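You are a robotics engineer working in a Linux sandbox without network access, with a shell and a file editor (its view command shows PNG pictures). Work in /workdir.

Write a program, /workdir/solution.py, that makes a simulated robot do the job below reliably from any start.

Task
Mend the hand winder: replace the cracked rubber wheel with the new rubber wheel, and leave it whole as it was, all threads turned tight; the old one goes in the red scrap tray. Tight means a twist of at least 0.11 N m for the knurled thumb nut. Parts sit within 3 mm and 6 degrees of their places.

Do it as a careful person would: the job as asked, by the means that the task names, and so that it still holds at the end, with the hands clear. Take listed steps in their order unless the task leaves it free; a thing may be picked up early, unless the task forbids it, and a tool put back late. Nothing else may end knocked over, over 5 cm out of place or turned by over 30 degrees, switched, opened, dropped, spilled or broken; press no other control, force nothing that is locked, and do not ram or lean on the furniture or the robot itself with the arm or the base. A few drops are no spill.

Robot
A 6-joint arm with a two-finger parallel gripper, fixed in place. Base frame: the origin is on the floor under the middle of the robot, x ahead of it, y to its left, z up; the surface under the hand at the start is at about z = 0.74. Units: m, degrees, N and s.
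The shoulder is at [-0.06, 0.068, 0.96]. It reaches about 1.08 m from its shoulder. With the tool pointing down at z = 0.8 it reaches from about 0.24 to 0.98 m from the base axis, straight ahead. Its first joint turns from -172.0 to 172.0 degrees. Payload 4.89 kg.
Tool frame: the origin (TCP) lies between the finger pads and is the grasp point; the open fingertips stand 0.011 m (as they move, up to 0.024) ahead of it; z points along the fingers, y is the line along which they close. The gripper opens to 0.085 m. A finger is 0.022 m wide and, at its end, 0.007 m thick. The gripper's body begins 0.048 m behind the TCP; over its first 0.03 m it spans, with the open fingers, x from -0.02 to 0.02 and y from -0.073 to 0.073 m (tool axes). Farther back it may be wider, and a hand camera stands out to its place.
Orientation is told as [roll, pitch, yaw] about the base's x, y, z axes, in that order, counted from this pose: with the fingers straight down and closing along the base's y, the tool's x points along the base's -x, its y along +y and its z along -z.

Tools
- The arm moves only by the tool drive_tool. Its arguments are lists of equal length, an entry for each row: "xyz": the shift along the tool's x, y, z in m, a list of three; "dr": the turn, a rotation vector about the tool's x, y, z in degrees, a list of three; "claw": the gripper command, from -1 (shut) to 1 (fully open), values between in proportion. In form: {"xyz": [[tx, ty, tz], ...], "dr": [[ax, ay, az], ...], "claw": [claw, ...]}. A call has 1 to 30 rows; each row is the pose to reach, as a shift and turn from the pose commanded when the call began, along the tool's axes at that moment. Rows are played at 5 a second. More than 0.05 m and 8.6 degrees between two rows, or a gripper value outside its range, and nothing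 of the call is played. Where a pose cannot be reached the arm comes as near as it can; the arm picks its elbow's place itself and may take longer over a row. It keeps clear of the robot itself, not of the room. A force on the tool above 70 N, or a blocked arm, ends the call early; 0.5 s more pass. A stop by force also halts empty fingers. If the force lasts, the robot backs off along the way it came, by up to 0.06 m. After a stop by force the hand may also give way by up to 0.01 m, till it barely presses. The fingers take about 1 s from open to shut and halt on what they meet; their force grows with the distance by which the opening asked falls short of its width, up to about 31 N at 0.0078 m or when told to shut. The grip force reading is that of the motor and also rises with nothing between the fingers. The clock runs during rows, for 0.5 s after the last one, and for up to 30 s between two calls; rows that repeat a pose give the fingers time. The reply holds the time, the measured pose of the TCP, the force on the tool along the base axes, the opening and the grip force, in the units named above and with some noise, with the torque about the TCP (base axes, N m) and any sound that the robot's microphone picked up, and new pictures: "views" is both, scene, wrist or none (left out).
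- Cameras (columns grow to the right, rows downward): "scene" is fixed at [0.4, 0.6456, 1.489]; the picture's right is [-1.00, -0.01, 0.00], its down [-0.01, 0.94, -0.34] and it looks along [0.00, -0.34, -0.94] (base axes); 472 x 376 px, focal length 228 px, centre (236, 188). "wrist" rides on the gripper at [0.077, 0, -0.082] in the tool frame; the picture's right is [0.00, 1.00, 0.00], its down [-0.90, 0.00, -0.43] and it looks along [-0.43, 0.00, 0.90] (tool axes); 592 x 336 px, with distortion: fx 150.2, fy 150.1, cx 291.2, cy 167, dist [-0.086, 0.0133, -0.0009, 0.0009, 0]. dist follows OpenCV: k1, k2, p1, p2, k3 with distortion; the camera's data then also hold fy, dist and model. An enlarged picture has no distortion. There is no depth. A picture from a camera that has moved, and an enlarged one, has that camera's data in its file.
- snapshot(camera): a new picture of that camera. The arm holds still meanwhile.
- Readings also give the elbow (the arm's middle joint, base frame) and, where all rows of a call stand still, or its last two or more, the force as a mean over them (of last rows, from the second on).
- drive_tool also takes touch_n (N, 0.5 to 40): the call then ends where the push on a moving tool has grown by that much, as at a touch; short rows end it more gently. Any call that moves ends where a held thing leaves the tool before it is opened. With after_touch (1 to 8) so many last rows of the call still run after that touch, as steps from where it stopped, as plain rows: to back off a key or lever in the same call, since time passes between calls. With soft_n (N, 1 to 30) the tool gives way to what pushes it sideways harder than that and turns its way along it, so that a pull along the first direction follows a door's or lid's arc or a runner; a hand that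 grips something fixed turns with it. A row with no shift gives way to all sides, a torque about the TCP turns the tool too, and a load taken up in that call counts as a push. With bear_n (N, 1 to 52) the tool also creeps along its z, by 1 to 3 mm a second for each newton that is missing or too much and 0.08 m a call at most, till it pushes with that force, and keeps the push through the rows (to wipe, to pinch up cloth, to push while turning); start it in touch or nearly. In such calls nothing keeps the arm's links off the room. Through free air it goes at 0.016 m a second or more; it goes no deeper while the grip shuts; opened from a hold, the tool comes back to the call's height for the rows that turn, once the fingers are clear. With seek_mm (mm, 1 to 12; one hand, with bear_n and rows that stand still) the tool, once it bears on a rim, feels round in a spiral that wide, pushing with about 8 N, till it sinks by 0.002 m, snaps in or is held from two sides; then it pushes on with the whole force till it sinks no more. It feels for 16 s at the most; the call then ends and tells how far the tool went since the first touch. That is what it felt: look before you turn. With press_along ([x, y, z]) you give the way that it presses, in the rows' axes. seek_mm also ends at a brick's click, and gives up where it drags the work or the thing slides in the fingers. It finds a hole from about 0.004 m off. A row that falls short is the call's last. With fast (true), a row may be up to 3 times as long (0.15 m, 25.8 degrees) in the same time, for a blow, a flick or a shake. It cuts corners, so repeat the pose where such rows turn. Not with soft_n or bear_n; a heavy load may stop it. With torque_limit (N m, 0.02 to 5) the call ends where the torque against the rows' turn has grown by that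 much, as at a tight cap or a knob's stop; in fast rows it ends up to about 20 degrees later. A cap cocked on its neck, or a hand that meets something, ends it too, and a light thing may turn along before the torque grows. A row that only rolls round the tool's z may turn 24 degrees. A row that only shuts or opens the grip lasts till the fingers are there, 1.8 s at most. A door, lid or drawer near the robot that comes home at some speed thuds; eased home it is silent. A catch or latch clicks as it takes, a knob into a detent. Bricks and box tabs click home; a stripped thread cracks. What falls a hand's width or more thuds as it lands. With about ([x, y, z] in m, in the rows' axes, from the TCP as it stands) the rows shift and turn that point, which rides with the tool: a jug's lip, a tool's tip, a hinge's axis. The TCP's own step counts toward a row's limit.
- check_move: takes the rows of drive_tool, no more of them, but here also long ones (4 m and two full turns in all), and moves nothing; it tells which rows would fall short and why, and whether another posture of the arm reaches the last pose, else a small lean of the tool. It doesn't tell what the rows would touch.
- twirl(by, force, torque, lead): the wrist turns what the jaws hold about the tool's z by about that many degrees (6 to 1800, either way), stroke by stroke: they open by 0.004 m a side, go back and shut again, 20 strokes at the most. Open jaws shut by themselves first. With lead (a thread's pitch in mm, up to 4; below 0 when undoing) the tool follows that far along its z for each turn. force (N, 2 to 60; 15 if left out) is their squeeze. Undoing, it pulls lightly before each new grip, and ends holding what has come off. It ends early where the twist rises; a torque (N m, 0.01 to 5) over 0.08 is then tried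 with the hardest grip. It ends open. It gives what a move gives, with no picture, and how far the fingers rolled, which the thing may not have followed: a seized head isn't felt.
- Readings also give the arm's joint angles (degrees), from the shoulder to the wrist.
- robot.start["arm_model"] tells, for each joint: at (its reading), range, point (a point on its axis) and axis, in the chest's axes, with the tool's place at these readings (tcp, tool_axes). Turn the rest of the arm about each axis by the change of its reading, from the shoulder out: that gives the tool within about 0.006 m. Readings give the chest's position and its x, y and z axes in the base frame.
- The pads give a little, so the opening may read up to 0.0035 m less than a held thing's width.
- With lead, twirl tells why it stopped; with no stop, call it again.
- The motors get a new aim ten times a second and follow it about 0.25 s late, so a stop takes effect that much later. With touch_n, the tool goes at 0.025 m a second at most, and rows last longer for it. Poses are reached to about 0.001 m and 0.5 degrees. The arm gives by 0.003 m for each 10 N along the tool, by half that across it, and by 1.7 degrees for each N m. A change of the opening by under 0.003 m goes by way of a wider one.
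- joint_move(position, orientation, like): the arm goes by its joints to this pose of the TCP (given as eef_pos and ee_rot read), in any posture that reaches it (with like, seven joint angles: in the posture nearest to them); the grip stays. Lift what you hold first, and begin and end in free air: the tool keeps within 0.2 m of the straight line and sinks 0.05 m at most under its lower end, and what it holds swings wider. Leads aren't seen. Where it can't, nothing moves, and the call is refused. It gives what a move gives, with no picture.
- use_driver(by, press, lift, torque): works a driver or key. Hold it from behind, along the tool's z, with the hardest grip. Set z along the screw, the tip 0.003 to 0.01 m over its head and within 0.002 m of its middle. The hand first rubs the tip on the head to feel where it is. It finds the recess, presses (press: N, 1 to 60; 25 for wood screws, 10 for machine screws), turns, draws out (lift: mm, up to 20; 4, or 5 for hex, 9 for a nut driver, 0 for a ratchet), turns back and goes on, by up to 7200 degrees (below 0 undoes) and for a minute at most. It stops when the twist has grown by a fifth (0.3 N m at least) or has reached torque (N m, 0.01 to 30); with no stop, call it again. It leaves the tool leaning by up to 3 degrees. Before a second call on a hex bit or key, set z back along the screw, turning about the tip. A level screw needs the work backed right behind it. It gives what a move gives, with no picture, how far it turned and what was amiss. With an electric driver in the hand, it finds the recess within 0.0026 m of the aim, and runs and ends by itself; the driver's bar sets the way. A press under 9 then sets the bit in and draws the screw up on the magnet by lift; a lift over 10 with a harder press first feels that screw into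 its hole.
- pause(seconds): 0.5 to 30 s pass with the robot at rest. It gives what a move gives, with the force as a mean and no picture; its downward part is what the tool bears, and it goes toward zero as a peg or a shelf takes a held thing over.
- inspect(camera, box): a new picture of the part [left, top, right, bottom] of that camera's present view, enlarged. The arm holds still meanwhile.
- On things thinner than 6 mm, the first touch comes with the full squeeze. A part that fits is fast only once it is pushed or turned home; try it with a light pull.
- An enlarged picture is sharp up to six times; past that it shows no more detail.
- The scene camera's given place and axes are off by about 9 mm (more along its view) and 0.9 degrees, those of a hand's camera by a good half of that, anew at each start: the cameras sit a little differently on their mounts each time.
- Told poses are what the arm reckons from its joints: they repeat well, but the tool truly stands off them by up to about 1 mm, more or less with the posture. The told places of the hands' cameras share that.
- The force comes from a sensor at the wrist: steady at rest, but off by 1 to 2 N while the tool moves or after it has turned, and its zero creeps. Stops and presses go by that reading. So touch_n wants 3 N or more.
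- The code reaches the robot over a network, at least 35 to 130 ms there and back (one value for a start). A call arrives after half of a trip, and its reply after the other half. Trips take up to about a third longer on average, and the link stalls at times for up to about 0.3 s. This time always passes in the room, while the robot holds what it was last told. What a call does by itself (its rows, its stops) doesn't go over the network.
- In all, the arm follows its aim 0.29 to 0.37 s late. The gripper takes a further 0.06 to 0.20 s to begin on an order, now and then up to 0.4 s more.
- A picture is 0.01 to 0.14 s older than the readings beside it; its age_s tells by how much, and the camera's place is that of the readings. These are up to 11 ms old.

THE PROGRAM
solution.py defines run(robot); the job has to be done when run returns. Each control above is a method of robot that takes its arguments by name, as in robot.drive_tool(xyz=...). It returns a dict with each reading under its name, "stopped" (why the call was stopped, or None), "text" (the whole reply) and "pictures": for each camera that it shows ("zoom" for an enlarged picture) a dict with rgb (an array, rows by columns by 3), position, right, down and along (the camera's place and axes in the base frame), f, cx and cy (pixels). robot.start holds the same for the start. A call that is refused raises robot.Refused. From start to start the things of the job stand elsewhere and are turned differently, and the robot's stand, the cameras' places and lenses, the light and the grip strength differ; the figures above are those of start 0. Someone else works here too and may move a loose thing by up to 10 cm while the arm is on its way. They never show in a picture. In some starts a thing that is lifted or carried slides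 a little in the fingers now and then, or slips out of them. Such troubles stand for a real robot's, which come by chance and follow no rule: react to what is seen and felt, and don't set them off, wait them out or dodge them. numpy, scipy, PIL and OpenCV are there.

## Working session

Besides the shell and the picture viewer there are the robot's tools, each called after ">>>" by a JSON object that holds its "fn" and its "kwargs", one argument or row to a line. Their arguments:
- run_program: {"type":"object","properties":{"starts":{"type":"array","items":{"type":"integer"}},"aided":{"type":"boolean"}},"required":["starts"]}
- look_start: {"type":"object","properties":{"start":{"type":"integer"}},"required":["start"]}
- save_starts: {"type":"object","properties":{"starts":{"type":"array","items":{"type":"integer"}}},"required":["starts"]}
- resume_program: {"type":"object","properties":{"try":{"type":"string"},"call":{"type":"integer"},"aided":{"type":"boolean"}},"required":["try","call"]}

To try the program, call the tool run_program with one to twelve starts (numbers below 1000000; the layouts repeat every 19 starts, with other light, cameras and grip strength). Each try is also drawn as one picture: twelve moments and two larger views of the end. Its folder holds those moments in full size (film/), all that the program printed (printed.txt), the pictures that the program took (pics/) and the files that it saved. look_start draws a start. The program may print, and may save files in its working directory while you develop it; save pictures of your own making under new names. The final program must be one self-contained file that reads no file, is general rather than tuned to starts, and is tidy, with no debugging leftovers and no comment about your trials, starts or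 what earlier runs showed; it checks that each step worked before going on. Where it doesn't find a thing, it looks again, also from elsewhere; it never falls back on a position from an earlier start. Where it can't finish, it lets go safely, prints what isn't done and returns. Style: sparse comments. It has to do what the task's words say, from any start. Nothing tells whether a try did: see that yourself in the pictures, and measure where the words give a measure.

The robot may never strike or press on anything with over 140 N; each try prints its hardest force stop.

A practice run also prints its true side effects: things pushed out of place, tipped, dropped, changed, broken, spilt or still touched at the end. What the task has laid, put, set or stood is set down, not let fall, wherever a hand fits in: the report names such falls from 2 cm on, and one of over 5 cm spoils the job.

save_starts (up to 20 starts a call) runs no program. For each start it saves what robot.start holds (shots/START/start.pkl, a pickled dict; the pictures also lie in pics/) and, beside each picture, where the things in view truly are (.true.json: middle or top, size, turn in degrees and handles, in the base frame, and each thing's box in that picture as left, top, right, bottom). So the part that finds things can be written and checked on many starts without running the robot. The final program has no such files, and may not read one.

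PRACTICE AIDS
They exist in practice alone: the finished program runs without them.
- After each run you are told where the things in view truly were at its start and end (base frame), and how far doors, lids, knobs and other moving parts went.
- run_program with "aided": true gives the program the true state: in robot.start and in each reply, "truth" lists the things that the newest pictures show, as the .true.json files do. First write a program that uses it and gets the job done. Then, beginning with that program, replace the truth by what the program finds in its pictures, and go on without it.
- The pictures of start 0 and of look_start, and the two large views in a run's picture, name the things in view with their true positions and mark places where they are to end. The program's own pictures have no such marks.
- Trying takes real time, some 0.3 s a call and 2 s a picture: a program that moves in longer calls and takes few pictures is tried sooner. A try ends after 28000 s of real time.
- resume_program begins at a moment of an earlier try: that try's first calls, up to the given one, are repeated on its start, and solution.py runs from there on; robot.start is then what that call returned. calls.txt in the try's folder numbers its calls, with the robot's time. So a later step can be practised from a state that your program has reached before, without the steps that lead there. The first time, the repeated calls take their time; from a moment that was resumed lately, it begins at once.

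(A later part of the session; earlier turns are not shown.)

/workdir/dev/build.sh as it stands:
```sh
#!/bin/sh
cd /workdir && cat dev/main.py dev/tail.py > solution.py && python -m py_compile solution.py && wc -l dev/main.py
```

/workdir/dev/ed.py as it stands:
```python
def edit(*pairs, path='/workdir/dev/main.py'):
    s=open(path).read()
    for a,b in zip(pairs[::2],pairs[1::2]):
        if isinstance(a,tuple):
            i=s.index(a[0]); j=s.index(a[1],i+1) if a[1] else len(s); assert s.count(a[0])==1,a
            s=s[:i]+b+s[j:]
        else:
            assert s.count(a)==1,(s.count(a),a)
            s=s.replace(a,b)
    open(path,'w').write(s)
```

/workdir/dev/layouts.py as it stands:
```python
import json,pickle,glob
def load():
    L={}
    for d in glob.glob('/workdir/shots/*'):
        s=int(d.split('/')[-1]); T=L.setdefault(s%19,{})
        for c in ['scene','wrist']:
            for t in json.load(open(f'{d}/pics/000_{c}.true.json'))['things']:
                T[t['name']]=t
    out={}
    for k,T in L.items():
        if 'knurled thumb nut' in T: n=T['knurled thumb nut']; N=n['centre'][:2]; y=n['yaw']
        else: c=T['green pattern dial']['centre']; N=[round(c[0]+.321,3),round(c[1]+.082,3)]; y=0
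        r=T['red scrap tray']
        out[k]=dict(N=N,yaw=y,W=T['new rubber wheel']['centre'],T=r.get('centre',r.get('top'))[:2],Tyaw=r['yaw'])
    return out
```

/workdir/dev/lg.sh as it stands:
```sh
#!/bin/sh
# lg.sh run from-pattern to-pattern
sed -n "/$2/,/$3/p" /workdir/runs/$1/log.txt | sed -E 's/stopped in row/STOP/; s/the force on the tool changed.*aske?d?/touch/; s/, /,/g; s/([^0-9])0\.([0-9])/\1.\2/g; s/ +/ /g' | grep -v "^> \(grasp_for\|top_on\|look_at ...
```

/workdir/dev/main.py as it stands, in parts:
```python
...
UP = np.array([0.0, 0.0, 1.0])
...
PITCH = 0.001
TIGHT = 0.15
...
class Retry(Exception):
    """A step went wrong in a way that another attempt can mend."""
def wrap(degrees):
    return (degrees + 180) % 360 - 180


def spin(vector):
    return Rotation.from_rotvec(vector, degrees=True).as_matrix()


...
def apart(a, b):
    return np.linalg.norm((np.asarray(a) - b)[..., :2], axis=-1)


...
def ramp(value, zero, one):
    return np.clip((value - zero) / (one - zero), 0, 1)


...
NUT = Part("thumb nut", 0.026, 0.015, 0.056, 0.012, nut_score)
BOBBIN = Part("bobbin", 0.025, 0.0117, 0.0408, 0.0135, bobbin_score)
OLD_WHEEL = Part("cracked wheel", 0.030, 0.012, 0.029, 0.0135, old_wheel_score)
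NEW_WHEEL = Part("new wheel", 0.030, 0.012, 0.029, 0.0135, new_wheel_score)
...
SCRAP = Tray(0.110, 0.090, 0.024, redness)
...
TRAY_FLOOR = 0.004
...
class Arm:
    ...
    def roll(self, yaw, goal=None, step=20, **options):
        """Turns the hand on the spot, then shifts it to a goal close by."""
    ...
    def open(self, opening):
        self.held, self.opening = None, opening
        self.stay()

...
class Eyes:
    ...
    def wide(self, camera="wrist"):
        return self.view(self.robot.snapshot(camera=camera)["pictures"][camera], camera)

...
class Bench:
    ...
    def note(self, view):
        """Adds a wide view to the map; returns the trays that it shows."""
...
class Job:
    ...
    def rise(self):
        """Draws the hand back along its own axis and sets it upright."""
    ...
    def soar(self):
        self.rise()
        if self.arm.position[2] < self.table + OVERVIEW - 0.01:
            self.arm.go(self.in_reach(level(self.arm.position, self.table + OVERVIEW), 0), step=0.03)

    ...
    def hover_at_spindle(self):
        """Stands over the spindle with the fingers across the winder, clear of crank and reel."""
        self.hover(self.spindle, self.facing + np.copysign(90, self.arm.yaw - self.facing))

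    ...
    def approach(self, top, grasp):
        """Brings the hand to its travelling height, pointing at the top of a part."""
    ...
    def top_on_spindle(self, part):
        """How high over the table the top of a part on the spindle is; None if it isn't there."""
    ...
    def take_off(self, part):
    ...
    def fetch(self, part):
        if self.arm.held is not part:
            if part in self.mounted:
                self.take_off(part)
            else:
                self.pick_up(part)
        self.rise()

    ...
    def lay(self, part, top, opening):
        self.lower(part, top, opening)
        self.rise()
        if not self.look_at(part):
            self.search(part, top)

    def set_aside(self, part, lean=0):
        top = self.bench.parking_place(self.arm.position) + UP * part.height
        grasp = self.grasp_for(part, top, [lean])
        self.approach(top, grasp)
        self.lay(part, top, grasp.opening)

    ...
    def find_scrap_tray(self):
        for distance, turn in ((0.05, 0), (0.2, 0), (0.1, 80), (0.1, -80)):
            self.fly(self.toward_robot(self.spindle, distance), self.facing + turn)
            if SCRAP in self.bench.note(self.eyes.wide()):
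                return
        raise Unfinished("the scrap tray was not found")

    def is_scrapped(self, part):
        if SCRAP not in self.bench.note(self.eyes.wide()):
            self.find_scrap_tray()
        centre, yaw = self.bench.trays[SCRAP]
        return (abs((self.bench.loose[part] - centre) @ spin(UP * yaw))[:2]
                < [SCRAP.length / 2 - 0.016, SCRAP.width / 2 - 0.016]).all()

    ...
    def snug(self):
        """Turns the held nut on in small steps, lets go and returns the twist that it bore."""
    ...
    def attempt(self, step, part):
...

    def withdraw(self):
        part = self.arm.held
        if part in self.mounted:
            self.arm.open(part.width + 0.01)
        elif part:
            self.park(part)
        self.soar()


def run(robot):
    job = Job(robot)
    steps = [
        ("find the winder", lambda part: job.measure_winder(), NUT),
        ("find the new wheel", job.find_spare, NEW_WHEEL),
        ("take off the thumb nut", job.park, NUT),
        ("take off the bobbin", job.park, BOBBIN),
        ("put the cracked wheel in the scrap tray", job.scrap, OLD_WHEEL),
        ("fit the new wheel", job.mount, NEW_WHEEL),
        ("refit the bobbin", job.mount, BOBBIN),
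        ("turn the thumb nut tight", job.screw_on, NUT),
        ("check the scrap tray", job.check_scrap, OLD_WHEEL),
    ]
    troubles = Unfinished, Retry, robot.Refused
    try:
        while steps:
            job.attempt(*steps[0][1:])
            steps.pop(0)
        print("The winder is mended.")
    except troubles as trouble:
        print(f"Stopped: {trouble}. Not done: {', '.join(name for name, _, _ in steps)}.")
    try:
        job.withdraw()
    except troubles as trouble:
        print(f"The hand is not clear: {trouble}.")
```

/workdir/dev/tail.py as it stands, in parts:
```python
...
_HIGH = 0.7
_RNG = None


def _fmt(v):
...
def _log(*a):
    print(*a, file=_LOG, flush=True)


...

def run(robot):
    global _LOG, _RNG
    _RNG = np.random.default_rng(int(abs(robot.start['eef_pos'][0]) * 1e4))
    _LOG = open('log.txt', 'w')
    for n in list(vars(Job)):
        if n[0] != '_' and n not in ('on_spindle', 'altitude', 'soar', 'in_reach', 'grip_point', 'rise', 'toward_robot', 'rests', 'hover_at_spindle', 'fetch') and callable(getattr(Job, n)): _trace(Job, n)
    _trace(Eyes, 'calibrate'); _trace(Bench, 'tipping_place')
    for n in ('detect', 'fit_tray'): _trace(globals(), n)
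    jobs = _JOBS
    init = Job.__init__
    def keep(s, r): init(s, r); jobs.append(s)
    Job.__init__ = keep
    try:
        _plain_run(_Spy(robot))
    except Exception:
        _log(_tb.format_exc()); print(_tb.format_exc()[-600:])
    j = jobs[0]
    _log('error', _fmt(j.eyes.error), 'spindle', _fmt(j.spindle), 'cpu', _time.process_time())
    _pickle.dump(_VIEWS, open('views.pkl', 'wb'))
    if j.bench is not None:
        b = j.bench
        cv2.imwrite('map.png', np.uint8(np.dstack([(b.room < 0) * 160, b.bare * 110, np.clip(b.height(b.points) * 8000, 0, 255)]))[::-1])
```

```bash
cd /workdir && sh dev/lg.sh 016_start93 "> screw_on" "> check_scrap" 140 | grep -v "truth\|detect" | head -120; cat dev/t5.py
```

```text
> screw_on(thumb nut)
> thread_on(thumb nut)
> pick_up(thumb nut)
= grasp_for(thumb nut,[.3346,.5206,.7551],(0,14,-14)) -> (.8,0,.04)
 #183 t335 n2 [.3346,.6163,.8514] [-.1,-.3,.8] F [.2,-.1,.2] Tz .0 w .0403 
> approach([.3346,.5206,.7551],(.8,0,.04))
> hover([.3346,.5206,.9641],.8)
 #184 t337 n5 [.3345,.5206,.8519] [.1,.1,.8] F [.1,.4,.2] Tz .02 w .0403 
= look_at(thumb nut) -> True
 #186 t342 n18 [.3346,.5209,.767] [.1,.2,.8] F [-.2,.4,.8] Tz .01 w .0403 {'touch_n': 5} 
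 #187 t344 n2 [.3346,.5209,.767] [.1,.2,.8] F [-.4,.1,.4] Tz .0 w .0259 
 #188 t345 n1 [.3346,.5209,.767] [.1,.2,.8] F [-.6,.0,.5] Tz .01 w .0259 
 #189 t346 n4 [.3346,.5209,.7951] [.0,-.2,.8] F [.4,-.5,-.5] Tz .0 w .0259 
> hover([.3341,.6168,.7401],177)
 #190 t349 n8 [.3343,.6164,.8317] [.0,-.3,.8] F [.0,-.3,-.1] Tz -.01 w .0259 
DROP thumb nut
 #191 t350 n5 [.3336,.617,.8921] [-.1,.0,59.5] F [-1.0,-.7,-.3] Tz -.03 w .0428 the held thing left the tool 
! hover([.3341,.6168,.7401],177) Retry('the thumb nut left the fingers')
! thread_on(thumb nut) Retry('the thumb nut left the fingers')
! screw_on(thumb nut) Retry('the thumb nut left the fingers')
> recover(thumb nut)
 #192 t352 n2 [.3336,.617,.8921] [-.2,.0,59.4] F [-1.5,-.9,.1] Tz -.04 w .036 
> hover([.3341,.6168,.7401],.03357)
 #193 t354 n8 [.3338,.6167,1.0798] [-.2,.0,59.4] F [-1.0,-.1,-.7] Tz -.04 w .036 
 #194 t356 n9 [.3349,.6171,1.0799] [.1,.1,-.1] F [.5,-.1,.1] Tz -.01 w .036 
 #195 t359 n11 [.3337,.6165,.8521] [.1,.1,.0] F [.6,-.6,1.1] Tz .0 w .036 
= top_on_spindle(thumb nut) -> .06207
> screw_on(thumb nut)
> hover([.3341,.6168,.7401],177)
 #197 t362 n11 [.3338,.6168,.8521] [.2,.0,177.0] F [-2.7,-.9,.1] Tz -.05 w .036 
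 #198 t364 n2 [.3338,.6168,.8521] [.2,-.1,177.0] F [-2.6,-1.2,.3] Tz -.05 w .036 
 #199 t365 n3 [.3338,.6168,.8521] [.2,-.1,177.0] F [-3.0,-.9,.1] Tz -.05 w .036 
= top_on_spindle(thumb nut) -> .06196
 #201 t368 n9 [.3336,.6166,.8139] [.2,.0,177.0] F [-2.5,.0,.2] Tz -.04 w .036 
 #202 t369 n2 [.3336,.6168,.8141] [.2,.0,177.0] F [-2.6,.9,.5] Tz -.04 w .0263 
 #203 t370 n1 [.3336,.6168,.8141] [.2,.0,177.0] F [-2.8,1.1,1.0] Tz -.04 w .0263 
 #204 t373 n11 [.3345,.6168,.8138] [.2,.1,3.2] F [3.1,-.3,-.2] Tz .05 w .0263 {'torque_limit': .35} 
 #205 t375 n2 [.3345,.6168,.8138] [.2,.1,3.2] F [2.9,.2,-.2] Tz .04 w .0353 
 #206 t378 n11 [.3342,.6167,.8135] [.3,-.1,176.8] F [.3,.3,-.6] Tz -.02 w .0353 
= top_on_spindle(thumb nut) -> .06235
 #208 t380 n2 [.3343,.6169,.8137] [.3,-.1,176.7] F [.0,.5,.1] Tz -.02 w .0263 
 #209 t381 n1 [.3343,.6169,.8137] [.3,-.1,176.7] F [.0,.6,-.3] Tz -.01 w .0263 
 #210 t385 n11 [.334,.6169,.8129] [.1,.2,3.1] F [2.5,-.5,-2.6] Tz .06 w .0263 {'torque_limit': .35} 
 #211 t388 n2 [.334,.6168,.8145] [.1,.2,3.1] F [3.0,-.6,.0] Tz .06 w .0353 
 #212 t391 n11 [.3342,.617,.8136] [.1,.1,177.2] F [.7,-.2,-.5] Tz .01 w .0353 
= top_on_spindle(thumb nut) -> .06128
 #214 t393 n2 [.3342,.6169,.8137] [.2,.1,177.1] F [.6,-.2,-.4] Tz .01 w .0259 
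 #215 t394 n1 [.3342,.6169,.8137] [.2,.1,177.1] F [.7,-.6,-.5] Tz .01 w .0259 
 #216 t397 n11 [.3344,.6168,.8132] [.1,.1,3.1] F [2.0,-.2,.0] Tz .04 w .0259 {'torque_limit': .35} 
 #217 t398 n2 [.3344,.6168,.8132] [.1,.1,3.1] F [2.2,.1,.3] Tz .03 w .0349 
 #218 t401 n11 [.334,.6167,.8127] [.3,.0,177.0] F [-.2,.3,-.2] Tz -.01 w .0349 
= top_on_spindle(thumb nut) -> .06152
 #220 t404 n2 [.334,.6169,.8129] [.3,.0,177.0] F [-.4,.3,-.1] Tz .0 w .0259 
 #221 t405 n1 [.334,.6169,.8129] [.3,.0,177.0] F [.0,.2,.1] Tz .0 w .0259 
 #222 t409 n11 [.3339,.6168,.8124] [.1,.1,3.0] F [3.3,.5,-2.6] Tz .06 w .0259 {'torque_limit': .35} 
 #223 t411 n2 [.334,.6167,.8133] [.1,.1,3.0] F [3.7,.6,.2] Tz .04 w .0349 
 #224 t414 n11 [.3339,.6165,.8133] [.3,.0,176.8] F [.0,-.1,-.6] Tz .0 w .0349 
= top_on_spindle(thumb nut) -> .06096
 #226 t416 n2 [.3339,.6168,.8135] [.3,.0,177.3] F [.9,1.0,.2] Tz .0 w .0263 
 #227 t417 n1 [.3339,.6168,.8135] [.3,.0,177.3] F [.9,1.2,.1] Tz .0 w .0263 
 #228 t420 n11 [.3341,.6167,.813] [.2,.1,3.0] F [2.2,.1,.9] Tz .06 w .0263 {'torque_limit': .35} 
 #229 t421 n2 [.3341,.6168,.813] [-.3,.2,3.0] F [2.6,.9,.7] Tz .05 w .0349 
 #230 t424 n11 [.3341,.6167,.8126] [.3,.0,176.7] F [-.8,.4,-.2] Tz -.01 w .0349 
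= top_on_spindle(thumb nut) -> .06059
 #232 t426 n2 [.3341,.6169,.8128] [.3,.0,176.7] F [-.6,.2,-.2] Tz -.01 w .0259 
 #233 t427 n1 [.3341,.6169,.8128] [.3,.0,176.7] F [-.3,.2,.0] Tz -.01 w .0259 
 #234 t430 n11 [.3338,.6168,.8123] [.1,-.1,3.4] F [2.4,.2,.9] Tz .04 w .0259 {'torque_limit': .35} 
 #235 t432 n2 [.3338,.6168,.8123] [.1,-.1,3.4] F [2.4,.7,.8] Tz .05 w .0349 
 #236 t434 n11 [.3337,.6168,.8122] [.3,-.2,176.9] F [.1,.6,-.1] Tz .0 w .0349 
= top_on_spindle(thumb nut) -> .0601
 #238 t436 n2 [.3337,.6169,.8124] [.3,-.2,176.9] F [-.1,.9,.3] Tz .01 w .0259 
 #239 t437 n1 [.3337,.6169,.8124] [.3,-.2,176.9] F [.2,.9,.0] Tz .0 w .0259 
 #240 t440 n11 [.3346,.617,.8115] [.2,.2,2.8] F [2.9,-.4,.5] Tz .04 w .0259 {'torque_limit': .35} 
 #241 t442 n2 [.3346,.617,.8115] [.2,.2,2.8] F [2.8,.5,.6] Tz .04 w .0349 
 #242 t444 n11 [.3345,.6169,.8113] [.1,-.1,177.3] F [-.2,-.5,.0] Tz .0 w .0349 
= top_on_spindle(thumb nut) -> .05892
 #244 t446 n2 [.3345,.617,.8115] [.1,-.1,177.3] F [-.1,.2,-.1] Tz -.02 w .0263 
 #245 t447 n1 [.3345,.617,.8115] [.1,-.1,177.3] F [-.1,.0,.1] Tz -.01 w .0263 
 #246 t450 n11 [.3339,.6168,.8112] [.1,.2,3.1] F [2.7,.5,4.0] Tz .04 w .0263 {'torque_limit': .35} 
 #247 t451 n2 [.3341,.6168,.8102] [.1,.2,3.1] F [3.0,-.2,1.0] Tz .05 w .0353 
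 #248 t454 n11 [.3342,.6167,.8102] [.4,.1,176.8] F [.6,.2,.6] Tz .01 w .0353 
= top_on_spindle(thumb nut) -> .05846
 #250 t456 n2 [.3342,.6169,.8103] [.3,.1,176.8] F [.1,.9,.9] Tz .02 w .0263 
 #251 t457 n1 [.3342,.6169,.8103] [.3,.1,176.8] F [.1,1.1,.9] Tz .02 w .0263 
 #252 t460 n11 [.3344,.6168,.8099] [.1,.1,3.2] F [2.9,.3,.2] Tz .04 w .0263 {'torque_limit': .35} 
 #253 t462 n2 [.3344,.6168,.8099] [.1,.1,3.2] F [3.0,.9,.2] Tz .05 w .0353 
 #254 t464 n11 [.3344,.6167,.8098] [-.1,.0,177.0] F [.3,.6,-.3] Tz -.01 w .0353 
= top_on_spindle(thumb nut) -> .05797
 #256 t467 n2 [.3344,.6168,.8099] [-.1,.0,176.9] F [-.1,.3,-.2] Tz -.03 w .0259 
 #257 t468 n1 [.3344,.6168,.8099] [-.1,.0,176.9] F [.0,.5,-.1] Tz -.04 w .0259 
 #258 t471 n11 [.3341,.6169,.8094] [-.2,.0,3.1] F [3.4,.1,.5] Tz .05 w .0259 {'torque_limit': .35} 
 #259 t472 n2 [.3341,.6169,.8094] [-.2,.0,3.1] F [3.4,.1,.4] Tz .05 w .0349 
 #260 t475 n11 [.3341,.617,.8095] [.0,-.1,177.1] F [-.3,-.4,-.7] Tz .0 w .0353 
= top_on_spindle(thumb nut) -> .05743
 #262 t478 n2 [.3341,.6169,.8096] [.1,-.1,177.0] F [-.5,-.5,-.4] Tz -.01 w .0259 
 #263 t478 n1 [.3341,.6169,.8096] [.1,-.1,177.0] F [-.2,-.3,-.1] Tz -.01 w .0259 
 #264 t481 n11 [.3345,.6168,.8091] [.1,.0,3.0] F [3.3,-.2,.5] Tz .05 w .0259 {'torque_limit': .35} 
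 #265 t483 n2 [.3345,.6168,.8092] [.1,.0,3.1] F [3.4,-.2,.5] Tz .06 w .0349 
 #266 t486 n11 [.3345,.617,.809] [.3,-.2,176.8] F [.3,.1,.5] Tz .0 w .0349 
= top_on_spindle(thumb nut) -> .05681
 #268 t487 n2 [.3345,.6169,.8092] [.3,-.2,176.8] F [.4,-.6,1.1] Tz .01 w .0263 
 #269 t488 n1 [.3345,.6169,.8092] [.3,-.2,176.8] F [.3,-.4,.7] Tz .01 w .0263 
 #270 t498 n29 [.334,.6169,.8086] [.1,.2,4.4] F [2.7,.9,-.7] Tz .03 w .0263 {'torque_limit': .07} STOP 28: the torque grew by the amount ask
> snug()
 #271 t500 n2 [.334,.6169,.8086] [.1,.2,4.4] F [2.7,.6,-.2] Tz .05 w .0349 
 #272 t502 n7 [.334,.6169,.8087] [.2,-.4,89.9] F [1.3,.7,-.1] Tz .02 w .0349 
 #273 t503 n1 [.334,.6169,.8087] [.2,-.4,89.9] F [1.2,.5,-.2] Tz .02 w .0349 
 #274 t504 n1 [.334,.6169,.8087] [.2,-.4,89.9] F [1.1,.7,-.1] Tz .02 w .0349 
 #275 t504 n1 [.334,.6169,.8087] [.2,-.4,89.9] F [1.2,.8,-.3] Tz .01 w .0349 
 #276 t507 n2 [.3341,.6169,.8088] [.2,-.4,89.9] F [1.4,1.0,.1] Tz .02 w .0263 
 #277 t508 n1 [.3341,.6169,.8088] [.2,-.4,89.9] F [1.5,.9,.2] Tz .01 w .0263 
 #278 t509 n2 [.3342,.6169,.8088] [.2,-.2,87.0] F [1.7,.6,-.2] Tz .02 w .0263 
 #279 t510 n2 [.3341,.6169,.8088] [.2,-.1,84.0] F [1.8,.4,-.5] Tz .03 w .0263 
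 #280 t511 n2 [.3341,.6169,.8088] [.2,-.1,81.2] F [1.6,.9,-.5] Tz .02 w .0263 
 #281 t512 n2 [.3341,.6169,.8088] [.1,-.1,78.0] F [1.3,.4,-.4] Tz .02 w .0263 
 #282 t513 n2 [.3341,.6169,.8088] [.1,-.1,75.1] F [1.3,.1,.4] Tz .03 w .0263 
 #283 t515 n2 [.3341,.617,.8088] [.1,-.1,75.1] F [1.0,.5,-.2] Tz .01 w .0349 
 #284 t516 n1 [.3341,.617,.8088] [.1,-.1,75.1] F [1.4,.2,-.3] Tz .01 w .0349 
 #285 t517 n1 [.3341,.617,.8088] [.1,-.1,75.1] F [1.6,.6,-.2] Tz .01 w .0349 
 #286 t518 n1 [.3341,.617,.8088] [.1,-.1,75.1] F [1.4,.3,-.3] Tz .01 w .0349 
import sys,glob,cv2,numpy as np,types
sys.path.insert(0,'/workdir/dev')
from main import *
from layouts import load
LL=load()
def job_for(k):
    d=[d for d in sorted(glob.glob('/workdir/runs/01[1-9]_start*/map.png')) if int(d.split('start')[1].split('/')[0])%19==k]
    if not d: return None
    m=cv2.imread(d[-1])[::-1]; v=LL[k]
    j=Job.__new__(Job); j.table=.74; j.spindle=level(v['N'],.74); b=j.bench=Bench(np.array([.06,0,.96]),j.spindle,v['yaw'],v['yaw']+90); j.blocked=[]
    tall=m[...,0]>0; b.bare=m[...,1]>0
    b.room=(ndimage.distance_transform_edt(~tall) - ndimage.distance_transform_edt(tall)) * b.RES
    b.arm_room=b.distance_to(tall&(b.depth>np.percentile(b.depth[b.bare],2)+.06))
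    b.trays={SCRAP:(level(v['T'],.74),v['Tyaw']),SPARES:(j.spindle+spin(UP*v['yaw'])@[-.165,-.135,0],v['yaw'])}
    j.arm=types.SimpleNamespace(base=np.array([.06,0,.96]),yaw=v['yaw']+120)
    return j
if __name__=='__main__':
  for k in range(19):
    j=job_for(k)
    if not j: continue
    top=np.array(LL[k]['W'])+UP*.006
    out=[]
    for leans in ((0,),LEANS):
        g=j.grasp_for(NEW_WHEEL,top,leans)
        out.append((round(g.yaw),g.lean,round(g.opening,3),round(float(j.bench.crowding(top,g.yaw,g.lean)),2),round(float(j.bench.finger_room(NEW_WHEEL,top,np.array([g.yaw]),g.lean,g.opening)[0]),4)))
    print(k,*out)
```

```bash
cd /workdir && python dev/t5.py > /tmp/before.txt; python - <<'E'
import sys; sys.path.insert(0,'dev')
from ed import edit
edit("""        breadth = np.interp(over[near], [0.03, 0.05], [0.011, 0.02]) + abs(slant)
        reach = opening / 2 + np.interp(over[near], [0.018, 0.03, 0.045, 0.08], [0.008, 0.016, 0.033, 0.045])
""","""        heights, half_widths, thicknesses = self.FINGER.T
        breadth = np.interp(over[near], heights, half_widths) + abs(slant)
        reach = np.interp(over[near], heights, thicknesses) + opening / 2
""",
"""    # The forearm ends this far""","""    # A finger at several heights over its tip: height, half width, thickness.
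    FINGER = np.array([[0.004, 0.011, 0.008], [0.007, 0.011, 0.0125], [0.02, 0.011, 0.0135],
                       [0.03, 0.011, 0.016], [0.045, 0.018, 0.033], [0.08, 0.02, 0.045]])
    # The forearm ends this far""",
("    def is_scrapped(self, part):","    def check_scrap"),'''    def is_scrapped(self, part):
        if SCRAP not in self.bench.note(self.eyes.wide()):
            self.find_scrap_tray()
        return tray_inset(SCRAP, *self.bench.trays[SCRAP], self.bench.loose[part]) > 0.013

    def scrap(self, part):
        if SCRAP not in self.bench.trays:
            self.find_scrap_tray()
        # A part that fell into the tray is set down anew, unless the fingers find no room there.
        if part in self.bench.loose and len(self.failed_at(self.bench.loose[part])) > 1 and self.is_scrapped(part):
            return
        for _ in range(5):
            self.fetch(part)
            top = self.bench.trays[SCRAP][0] + UP * (TRAY_FLOOR + part.height)
            grasp = self.grasp_for(part, top)
            self.approach(top, grasp)
            if SCRAP not in self.bench.note(self.eyes.wide()):
                self.find_scrap_tray()
            if apart(self.bench.trays[SCRAP][0], top) < 0.01:
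                self.approach(top, grasp)
                self.lay(part, top, grasp.opening)
                if self.is_scrapped(part):
                    return
        raise Retry(f"the {part.name} is not in the scrap tray")

''',
"""            for place, failed in self.blocked:
                if apart(place, top) < 0.01 and failed.lean == lean:
                    cost += 8 * ramp(abs(wrap(yaws - failed.yaw)), 45, 10)
""","""            for failed in self.failed_at(top):
                cost += 8 * ramp(abs(wrap(yaws - failed.yaw)), 45, 10) * (failed.lean == lean)
""",
"""    def grasp_for(self, part, top""","""    def failed_at(self, top):
        return [grasp for place, grasp in self.blocked if apart(place, top) < 0.01]

    def grasp_for(self, part, top""",
"""def fit_tray(view, tray, near):""",'''def tray_inset(tray, centre, yaw, points):
    """How far inside a tray's outline these points lie."""
    return ([tray.length / 2, tray.width / 2] - abs((points - centre) @ spin(UP * yaw))[..., :2]).min(-1)


def fit_tray(view, tray, near):''',
"""        inset = ([tray.length / 2, tray.width / 2] - abs(offsets @ spin(UP * yaw))[..., :2]).min(-1)
        kernel = np.clip(inset / plan.res + 0.5, 0, 1)
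""","""        kernel = np.clip(tray_inset(tray, 0, yaw, offsets) / plan.res + 0.5, 0, 1)
""",
"""            inset = ([tray.length / 2, tray.width / 2] - abs((points - centre) @ spin(UP * yaw))[..., :2]).min(-1)
            height""","""            inset = tray_inset(tray, centre, yaw, points)
            height""",
"""            if top > part.seat + 1.3 * PITCH:
                arm.roll(self.facing - 87, goal - UP * PITCH / 2, torque_limit=0.35)
            elif not arm.roll(self.facing - 87, step=6.5, torque_limit=0.07) and self.snug() >= TIGHT:
                return
""","""            if top > part.seat + 1.3 * PITCH:
                runs_free = arm.roll(self.facing - 87, goal - UP * PITCH / 2, torque_limit=0.35)
            else:
                runs_free = arm.roll(self.facing - 87, step=6.5, torque_limit=0.07)
            if not runs_free and top > part.seat + 3 * PITCH:
                self.take_off(part)
                self.set_aside(part)
                raise Retry("the thumb nut jammed above its seat")
            if not runs_free and self.snug() >= TIGHT:
                return
""",
)
E
python dev/t5.py > /tmp/after.txt; paste /tmp/before.txt /tmp/after.txt | awk -F'\t' '{split($1,a,") "); split($2,b,") "); split($1,k," "); print k[1], a[2], "->", b[2]}'
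```

```text
0 (71, 0, 0.044, 0.0, 0.0112) -> (71, 0, 0.044, 0.0, 0.0112)
1 (37, 0, 0.044, 0.0, 0.0135) -> (37, 0, 0.044, 0.0, 0.0135)
2 (113, 0, 0.044, 0.0, 0.0121) -> (110, 0, 0.044, 0.0, 0.012)
3 (-70, 0, 0.044, 0.22, 1.0) -> (-70, 0, 0.044, 0.22, 1.0)
4 (120, 0, 0.044, 0.0, 0.0261) -> (120, 0, 0.044, 0.0, 0.0261)
5 (179, 0, 0.044, 0.0, 0.004) -> (179, 0, 0.044, 0.0, 0.004)
6 (180, 0, 0.044, 0.08, 0.004) -> (180, 0, 0.044, 0.08, 0.004)
7 (120, 0, 0.044, 0.0, 1.0) -> (120, 0, 0.044, 0.0, 1.0)
8 (121, 0, 0.044, 0.0, 0.0121) -> (121, 0, 0.044, 0.0, 0.0121)
9 (120, 0, 0.044, 0.0, 0.0311) -> (120, 0, 0.044, 0.0, 0.028)
10 (45, 0, 0.044, 0.0, 0.007) -> (51, 0, 0.044, 0.0, 0.0064)
11 (120, 0, 0.044, 0.0, 0.0318) -> (120, 0, 0.044, 0.0, 0.0318)
12 (46, -14, 0.044, 0.16, 1.0) -> (46, -14, 0.044, 0.16, 1.0)
13 (120, 0, 0.044, 0.01, 1.0) -> (120, 0, 0.044, 0.01, 1.0)
14 (120, 0, 0.044, 0.0, 0.0288) -> (120, 0, 0.044, 0.0, 0.0255)
15 (103, 0, 0.044, 0.0, 0.0127) -> (103, 0, 0.044, 0.0, 0.012)
16 (120, 0, 0.044, 0.0, 0.0127) -> (135, 0, 0.044, 0.0, 0.0128)
17 (87, 0, 0.044, 3.08, 0.0028) -> (87, 0, 0.044, 3.08, 0.0028)
18 (134, 0, 0.044, 0.0, 0.0125) -> (134, 0, 0.044, 0.0, 0.0125)
```

```bash
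cd /workdir && python - <<'E'
import sys; sys.path.insert(0,'dev')
from ed import edit
edit(("    def withdraw(self):","def run(robot):"),'''    def withdraw(self):
        """Lets go of what the hand holds, on the spindle or on the table, and goes clear."""
        arm = self.arm
        if arm.held and arm.held not in self.mounted:
            self.rise()
            self.set_aside(arm.held)
        arm.open(max(arm.opening, 0.04))
        self.soar()


''',
("    troubles = Unfinished, Retry, robot.Refused",None),'''    try:
        while steps:
            job.attempt(*steps[0][1:])
            steps.pop(0)
        print("The winder is mended.")
    except Exception as trouble:
        print(f"Stopped: {trouble}. Not done: {', '.join(name for name, _, _ in steps)}.")
    for _ in range(3):
        try:
            job.withdraw()
            break
        except (Unfinished, Retry, robot.Refused) as trouble:
            print(f"The hand is not clear yet: {trouble}.")
''')
edit("""    jobs = _JOBS
""","""    if _PROBE:
        att = Job.attempt
        def probe(s, step, part):
            att(s, step, part)
            if s.before and part not in s.mounted[2:] and len(s.mounted) < 3:
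                s.arm.open(0.04); s.hover_at_spindle()
                for p in (OLD_WHEEL, NEW_WHEEL, BOBBIN, NUT):
                    r = s.top_on_spindle(p)
                    _log('PROBE', [m.name for m in s.mounted], p.name, r)
        Job.attempt = probe
    jobs = _JOBS
""","_RNG = None\n","_RNG = None\n_PROBE = True\n",path='/workdir/dev/tail.py')
E
sh dev/build.sh
```

```text
1163 dev/main.py
```

>>> {"fn": "run_program", "kwargs": {
  "starts": [69,81,60,73,75,62,63,74],
  "aided": true
}}

```text
start 69: the program ran to its end; ended at 656 s after 438 calls; force stops 0; side effects: none; picture: runs/019_start69/film.png
truly, at the start (base frame, m): new rubber wheel middle [0.629, 0.114, 0.746], turned 91.0 degrees; knurled thumb nut middle [0.767, -0.184, 0.788], turned -90.0 degrees; red scrap tray top [0.654, -0.198, 0.744], turned -170.0 degrees; green pattern dial middle [0.685, 0.138, 0.896], turned to -60.0 degrees (shut -60.0, open 60.0); red scrap tray middle [0.654, -0.198, 0.752], turned 10.0 degrees; blue spares tray middle [0.632, -0.018, 0.748], turned -90.0 degrees; winder crank middle [0.767, -0.116, 0.764], turned to 0.0 degrees (shut 0.0, open 360.0); winder reel middle [0.781, -0.249, 0.779], turned 90.0 degrees
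truly, at the end (base frame, m): new rubber wheel middle [0.767, -0.183, 0.763], turned -179.0 degrees; brass bobbin middle [0.767, -0.184, 0.775], turned -106.0 degrees; cracked rubber wheel middle [0.658, -0.197, 0.75], turned -90.0 degrees; red scrap tray top [0.654, -0.197, 0.744], turned -169.0 degrees; winder crank middle [0.767, -0.116, 0.764], turned to 0.8 degrees (shut 0.0, open 360.0); winder reel middle [0.781, -0.249, 0.779], turned 90.0 degrees; red scrap tray middle [0.654, -0.197, 0.752], turned 11.0 degrees; green pattern dial middle [0.685, 0.138, 0.896], turned to -60.0 degrees (shut -60.0, open 60.0); blue spares tray middle [0.632, -0.018, 0.748], turned -90.0 degrees; winder leaflet middle [0.946, -0.163, 0.873], turned -87.0 degrees
truly, parts that move: green pattern dial turns from -60 (shut) to 60 (open) degrees: -60 at the start, -60 to -60 on the way, -60 at the end; winder crank turns from 0 (shut) to 360 (open) degrees: 0 at the start, 0 to 0.8 on the way, 0.8 at the end; cream lifter lever turns from 0 (shut) to 55 (open) degrees: 0 at the start, 0 to 0 on the way, 0 at the end; red trip lever slides from 0 (shut) to 36 (open) mm: 0 at the start, 0 to 0 on the way, 0 at the end
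Trying again: the thumb nut left the fingers.
Trying again: the cracked wheel left the fingers.
Trying again: the new wheel left the fingers.
Trying again: the fingers missed the thumb nut.
Trying again: the thumb nut left the fingers.
Trying again: the thumb nut left the fingers.
Stopped: the thumb nut was not found. Not done: turn the thumb nut tight, check the scrap tray.

start 81: the program ran to its end; ended at 1215 s after 1136 calls; force stops 0; side effects: none; picture: runs/019_start81/film.png
truly, at the start (base frame, m): new rubber wheel middle [0.292, 0.522, 0.75], turned 115.0 degrees; knurled thumb nut middle [0.484, 0.617, 0.788], turned 0.0 degrees; red scrap tray top [0.465, 0.48, 0.744], turned -126.0 degrees; green pattern dial middle [0.163, 0.535, 0.896], turned to -60.0 degrees (shut -60.0, open 60.0); cream lifter lever middle [0.038, 0.576, 0.893], turned to 0.0 degrees (shut 0.0, open 55.0); blue spares tray middle [0.267, 0.509, 0.748], turned 8.0 degrees
truly, at the end (base frame, m): new rubber wheel middle [0.472, 0.565, 0.755], turned 2.0 degrees; brass bobbin middle [0.366, 0.52, 0.746], turned -1.0 degrees; knurled thumb nut middle [0.579, 0.521, 0.747], turned 98.0 degrees; cracked rubber wheel middle [0.465, 0.482, 0.75], turned -28.0 degrees; red scrap tray top [0.465, 0.48, 0.744], turned -126.0 degrees; green pattern dial middle [0.163, 0.535, 0.896], turned to -60.0 degrees (shut -60.0, open 60.0); winder crank middle [0.416, 0.617, 0.764], turned to 1.8 degrees (shut 0.0, open 360.0); winder reel middle [0.55, 0.631, 0.779], turned -180.0 degrees; red scrap tray middle [0.465, 0.48, 0.752], turned 54.0 degrees; winder leaflet middle [0.441, 0.788, 0.873], turned -7.0 degrees; blue spares tray middle [0.267, 0.509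, 0.748], turned 8.0 degrees; cream lifter lever middle [0.038, 0.576, 0.893], turned to 0.0 degrees (shut 0.0, open 55.0)
truly, parts that move: green pattern dial turns from -60 (shut) to 60 (open) degrees: -60 at the start, -60 to -60 on the way, -60 at the end; cream lifter lever turns from 0 (shut) to 55 (open) degrees: 0 at the start, 0 to 0 on the way, 0 at the end; winder crank turns from 0 (shut) to 360 (open) degrees: 0 at the start, 0 to 5.8 on the way, 1.8 at the end
Trying again: the bobbin left the fingers.
Trying again: the cracked wheel left the fingers.
Trying again: the new wheel left the fingers.
Trying again: the new wheel was not where it had been seen.
Trying again: the new wheel was not where it had been seen.
Trying again: the new wheel was not where it had been seen.
Trying again: the new wheel was not where it had been seen.
Trying again: the new wheel was not where it had been seen.
Trying again: the fingers missed the new wheel.
Trying again: the fingers met something over the new wheel.
Trying again: the new wheel was not where it had been seen.
Trying again: the new wheel was not where it had been seen.
Stopped: it failed too often. Not done: fit the new wheel, refit the bobbin, turn the thumb nut tight, check the scrap tray.

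start 60: the program ran to its end; ended at 675 s after 369 calls; force stops 0; side effects: none; picture: runs/019_start60/film.png
truly, at the start (base frame, m): new rubber wheel middle [0.38, 0.353, 0.746], turned -57.0 degrees; brass bobbin middle [0.584, 0.667, 0.775], turned 0.0 degrees; knurled thumb nut middle [0.584, 0.667, 0.788], turned 0.0 degrees; red scrap tray top [0.714, 0.532, 0.744], turned 180.0 degrees; green pattern dial middle [0.263, 0.585, 0.896], turned to -60.0 degrees (shut -60.0, open 60.0); cream lifter lever middle [0.138, 0.626, 0.893], turned to 0.0 degrees (shut 0.0, open 55.0); blue spares tray middle [0.419, 0.532, 0.748], turned 0.0 degrees; winder crank middle [0.516, 0.667, 0.764], turned to 0.0 degrees (shut 0.0, open 360.0)
truly, at the end (base frame, m): knurled thumb nut middle [0.584, 0.667, 0.788], turned -106.0 degrees; cracked rubber wheel middle [0.716, 0.531, 0.75], turned -79.0 degrees; red scrap tray top [0.714, 0.532, 0.744], turned 180.0 degrees; red scrap tray middle [0.714, 0.532, 0.752], turned 0.0 degrees; winder reel middle [0.649, 0.681, 0.779], turned -178.0 degrees; winder crank middle [0.516, 0.667, 0.764], turned to -0.0 degrees (shut 0.0, open 360.0); blue spares tray middle [0.419, 0.532, 0.748], turned 0.0 degrees; winder leaflet middle [0.61, 0.855, 0.873], turned 6.0 degrees
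truly, parts that move: green pattern dial turns from -60 (shut) to 60 (open) degrees: -60 at the start, -60 to -60 on the way, -60 at the end; cream lifter lever turns from 0 (shut) to 55 (open) degrees: 0 at the start, 0 to 0 on the way, 0 at the end; winder crank turns from 0 (shut) to 360 (open) degrees: 0 at the start, 0 to 0 on the way, -0 at the end
Trying again: the thumb nut left the fingers.
Trying again: the bobbin left the fingers.
Trying again: the thumb nut left the fingers.
Trying again: the thumb nut left the fingers.
The winder is mended.

start 73: the program ran to its end; ended at 806 s after 494 calls; force stops 0; side effects: none; picture: runs/019_start73/film.png
truly, at the start (base frame, m): new rubber wheel middle [0.458, 0.503, 0.746], turned 115.0 degrees; knurled thumb nut middle [0.434, 0.667, 0.788], turned 0.0 degrees; red scrap tray top [0.564, 0.532, 0.744], turned 180.0 degrees; cream lifter lever middle [-0.012, 0.626, 0.893], turned to 0.0 degrees (shut 0.0, open 55.0); green pattern dial middle [0.113, 0.585, 0.896], turned to -60.0 degrees (shut -60.0, open 60.0); red trip lever middle [-0.106, 0.683, 0.872], slid to 0.0 (shut 0.0, open 0.036)
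truly, at the end (base frame, m): knurled thumb nut middle [0.434, 0.667, 0.789], turned 31.0 degrees; cracked rubber wheel middle [0.564, 0.533, 0.75], turned 92.0 degrees; red scrap tray top [0.564, 0.532, 0.744], turned 180.0 degrees; red scrap tray middle [0.564, 0.532, 0.752], turned 0.0 degrees; winder reel middle [0.5, 0.681, 0.779], turned 177.0 degrees; winder crank middle [0.366, 0.667, 0.764], turned to 0.0 degrees (shut 0.0, open 360.0); winder leaflet middle [0.406, 0.863, 0.873], turned 0.0 degrees; blue spares tray middle [0.267, 0.532, 0.748], turned -1.0 degrees
truly, parts that move: cream lifter lever turns from 0 (shut) to 55 (open) degrees: 0 at the start, 0 to 0 on the way, 0 at the end; green pattern dial turns from -60 (shut) to 60 (open) degrees: -60 at the start, -60 to -60 on the way, -60 at the end; red trip lever slides from 0 (shut) to 36 (open) mm: 0 at the start, 0 to 0 on the way, 0 at the end; spare machine foot holder slides from 0 (shut) to 9 (open) mm: 0 at the start, 0 to 0 on the way, 0 at the end; winder crank turns from 0 (shut) to 360 (open) degrees: 0 at the start, 0 to 0 on the way, 0 at the end
Trying again: the thumb nut left the fingers.
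Trying again: the thumb nut left the fingers.
Trying again: the bobbin left the fingers.
Trying again: the cracked wheel left the fingers.
Trying again: the cracked wheel left the fingers.
Trying again: the new wheel left the fingers.
The winder is mended.

start 75: the program ran to its end; ended at 812 s after 579 calls; force stops 0; side effects: none; picture: runs/019_start75/film.png
truly, at the start (base frame, m): red scrap tray top [0.438, 0.49, 0.744], turned 2.0 degrees; cream lifter lever middle [0.038, 0.576, 0.893], turned to 0.0 degrees (shut 0.0, open 55.0); green pattern dial middle [0.163, 0.535, 0.896], turned to -60.0 degrees (shut -60.0, open 60.0); blue spares tray middle [0.319, 0.482, 0.748], turned 0.0 degrees; winder crank middle [0.416, 0.617, 0.764], turned to 0.0 degrees (shut 0.0, open 360.0)
truly, at the end (base frame, m): new rubber wheel middle [0.484, 0.617, 0.763], turned 34.0 degrees; brass bobbin middle [0.484, 0.617, 0.775], turned 1.0 degrees; knurled thumb nut middle [0.484, 0.617, 0.789], turned 151.0 degrees; cracked rubber wheel middle [0.436, 0.491, 0.75], turned -66.0 degrees; red scrap tray top [0.438, 0.49, 0.744], turned 2.0 degrees; red scrap tray middle [0.438, 0.49, 0.752], turned -178.0 degrees; green pattern dial middle [0.163, 0.535, 0.896], turned to -60.0 degrees (shut -60.0, open 60.0); winder crank middle [0.416, 0.617, 0.764], turned to 0.0 degrees (shut 0.0, open 360.0); winder reel middle [0.549, 0.631, 0.779], turned 177.0 degrees; blue spares tray middle [0.319, 0.482, 0.748], turned 0.0 degrees; winder leaflet middle [0.511, 0.807, 0.873], turned -4.0 degrees; cream lifter lever middle [0.038, 0.576, 0.893], turned to 0.0 degrees (shut 0.0, open 55.0)
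truly, parts that move: cream lifter lever turns from 0 (shut) to 55 (open) degrees: 0 at the start, 0 to 0 on the way, 0 at the end; green pattern dial turns from -60 (shut) to 60 (open) degrees: -60 at the start, -60 to -60 on the way, -60 at the end; winder crank turns from 0 (shut) to 360 (open) degrees: 0 at the start, 0 to 0 on the way, 0 at the end; spare machine foot holder slides from 0 (shut) to 9 (open) mm: 0 at the start, 0 to 0 on the way, 0 at the end
Trying again: the thumb nut left the fingers.
Trying again: the thumb nut left the fingers.
Trying again: the thumb nut left the fingers.
Trying again: the thumb nut left the fingers.
Trying again: the thumb nut left the fingers.
Trying again: the thumb nut left the fingers.
The winder is mended.

start 62: the program ran to its end; ended at 885 s after 549 calls; force stops 0; side effects: none; picture: runs/019_start62/film.png
truly, at the start (base frame, m): red scrap tray top [0.465, 0.48, 0.744], turned -126.0 degrees; red trip lever middle [-0.056, 0.633, 0.872], slid to 0.0 (shut 0.0, open 0.036); green pattern dial middle [0.163, 0.535, 0.896], turned to -60.0 degrees (shut -60.0, open 60.0); blue spares tray middle [0.268, 0.509, 0.748], turned 8.0 degrees
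truly, at the end (base frame, m): new rubber wheel middle [0.484, 0.617, 0.763], turned 80.0 degrees; brass bobbin middle [0.484, 0.616, 0.775], turned -124.0 degrees; knurled thumb nut middle [0.484, 0.617, 0.789], turned -13.0 degrees; cracked rubber wheel middle [0.463, 0.48, 0.75], turned -27.0 degrees; red scrap tray top [0.465, 0.48, 0.744], turned -126.0 degrees; red scrap tray middle [0.465, 0.48, 0.752], turned 54.0 degrees; winder crank middle [0.416, 0.617, 0.764], turned to 0.1 degrees (shut 0.0, open 360.0); winder reel middle [0.549, 0.63, 0.779], turned 180.0 degrees; green pattern dial middle [0.163, 0.535, 0.896], turned to -60.0 degrees (shut -60.0, open 60.0); blue spares tray middle [0.268, 0.51, 0.748], turned 9.0 degrees; winder leaflet middle [0.442, 0.788, 0.873], turned -8.0 degrees
truly, parts that move: red trip lever slides from 0 (shut) to 36 (open) mm: 0 at the start, 0 to 0 on the way, 0 at the end; green pattern dial turns from -60 (shut) to 60 (open) degrees: -60 at the start, -60 to -60 on the way, -60 at the end; winder crank turns from 0 (shut) to 360 (open) degrees: 0 at the start, 0 to 0.1 on the way, 0.1 at the end; cream lifter lever turns from 0 (shut) to 55 (open) degrees: 0 at the start, 0 to 0 on the way, 0 at the end
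Trying again: the thumb nut left the fingers.
Trying again: the bobbin left the fingers.
Trying again: the new wheel left the fingers.
Trying again: the bobbin left the fingers.
Trying again: the fingers met something over the bobbin.
Trying again: the fingers met something over the bobbin.
Trying again: the bobbin was not where it had been seen.
Trying again: the thumb nut left the fingers.
Trying again: the thumb nut left the fingers.
The winder is mended.

start 63: the program ran to its end; ended at 924 s after 644 calls; force stops 0; side effects: bw scrap was pushed out of place; picture: runs/019_start63/film.png
truly, at the start (base frame, m): new rubber wheel middle [0.28, 0.614, 0.748], turned -86.0 degrees; brass bobbin middle [0.434, 0.617, 0.775], turned 0.0 degrees; knurled thumb nut middle [0.434, 0.617, 0.788], turned 0.0 degrees; cracked rubber wheel middle [0.434, 0.617, 0.763], turned 0.0 degrees; red scrap tray top [0.445, 0.491, 0.744], turned -122.0 degrees; green pattern dial middle [0.113, 0.535, 0.896], turned to -60.0 degrees (shut -60.0, open 60.0); blue spares tray middle [0.269, 0.482, 0.748], turned 0.0 degrees; red scrap tray middle [0.445, 0.491, 0.752], turned 58.0 degrees; winder crank middle [0.366, 0.617, 0.764], turned to 0.0 degrees (shut 0.0, open 360.0); winder reel middle [0.5, 0.631, 0.779], turned 180.0 degrees
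truly, at the end (base frame, m): new rubber wheel middle [0.434, 0.617, 0.763], turned -109.0 degrees; brass bobbin middle [0.413, 0.356, 0.757], turned -75.0 degrees; knurled thumb nut middle [0.597, 0.516, 0.747], turned 55.0 degrees; cracked rubber wheel middle [0.383, 0.376, 0.759], turned 14.0 degrees; red scrap tray top [0.38, 0.337, 0.744], turned -75.0 degrees; green pattern dial middle [0.113, 0.535, 0.896], turned to -60.0 degrees (shut -60.0, open 60.0); winder crank middle [0.366, 0.617, 0.764], turned to -0.2 degrees (shut 0.0, open 360.0); winder reel middle [0.5, 0.631, 0.779], turned 180.0 degrees; blue spares tray middle [0.269, 0.482, 0.748], turned 0.0 degrees; winder leaflet middle [0.383, 0.793, 0.873], turned -4.0 degrees; red scrap tray middle [0.38, 0.337, 0.752], turned 105.0 degrees
truly, parts that move: green pattern dial turns from -60 (shut) to 60 (open) degrees: -60 at the start, -60 to -60 on the way, -60 at the end; winder crank turns from 0 (shut) to 360 (open) degrees: 0 at the start, -0.2 to 0 on the way, -0.2 at the end; cream lifter lever turns from 0 (shut) to 55 (open) degrees: 0 at the start, 0 to 0 on the way, 0 at the end; spare machine foot holder slides from 0 (shut) to 9 (open) mm: 0 at the start, 0 to 0 on the way, 0 at the end; red trip lever slides from 0 (shut) to 36 (open) mm: 0 at the start, 0 to 0 on the way, 0 at the end
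Trying again: the thumb nut left the fingers.
Trying again: the bobbin left the fingers.
Trying again: the hand was stopped on its way.
Trying again: the cracked wheel left the fingers.
Trying again: the fingers missed the cracked wheel.
Trying again: the hand was stopped on its way.
Trying again: the cracked wheel left the fingers.
Trying again: the cracked wheel left the fingers.
Trying again: the cracked wheel left the fingers.
Trying again: the hand was stopped on its way.
Trying again: the fingers met something over the new wheel.
Stopped: the bobbin was not found. Not done: refit the bobbin, turn the thumb nut tight, check the scrap tray.

start 74: the program ran to its end; ended at 1036 s after 633 calls; force stops 0; side effects: none; picture: runs/019_start74/film.png
truly, at the start (base frame, m): new rubber wheel middle [0.31, 0.678, 0.746], turned 86.0 degrees; brass bobbin middle [0.334, 0.617, 0.775], turned 0.0 degrees; knurled thumb nut middle [0.334, 0.617, 0.788], turned 0.0 degrees; cracked rubber wheel middle [0.334, 0.617, 0.763], turned 0.0 degrees; red scrap tray top [0.464, 0.482, 0.744], turned 180.0 degrees; red scrap tray middle [0.464, 0.482, 0.752], turned 0.0 degrees; winder reel middle [0.4, 0.631, 0.779], turned 180.0 degrees; winder crank middle [0.266, 0.617, 0.764], turned to 0.0 degrees (shut 0.0, open 360.0); blue spares tray middle [0.169, 0.482, 0.748], turned 0.0 degrees
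truly, at the end (base frame, m): knurled thumb nut middle [0.334, 0.617, 0.788], turned 104.0 degrees; cracked rubber wheel middle [0.463, 0.484, 0.75], turned -1.0 degrees; red scrap tray top [0.464, 0.482, 0.744], turned 180.0 degrees; red scrap tray middle [0.464, 0.482, 0.752], turned 0.0 degrees; winder reel middle [0.4, 0.631, 0.779], turned 174.0 degrees; winder crank middle [0.266, 0.617, 0.764], turned to -0.0 degrees (shut 0.0, open 360.0); winder leaflet middle [0.338, 0.833, 0.873], turned -1.0 degrees; blue spares tray middle [0.169, 0.482, 0.748], turned 0.0 degrees
truly, parts that move: winder crank turns from 0 (shut) to 360 (open) degrees: 0 at the start, -0.1 to 0 on the way, -0 at the end; green pattern dial turns from -60 (shut) to 60 (open) degrees: -60 at the start, -60 to -60 on the way, -60 at the end; cream lifter lever turns from 0 (shut) to 55 (open) degrees: 0 at the start, 0 to 0 on the way, 0 at the end
Trying again: the thumb nut left the fingers.
Trying again: the thumb nut left the fingers.
Trying again: the thumb nut left the fingers.
Trying again: the thumb nut left the fingers.
Trying again: the cracked wheel left the fingers.
Trying again: the new wheel left the fingers.
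Trying again: the fingers met something over the new wheel.
Trying again: the fingers met something over the new wheel.
Trying again: the fingers met something over the new wheel.
The winder is mended.
```

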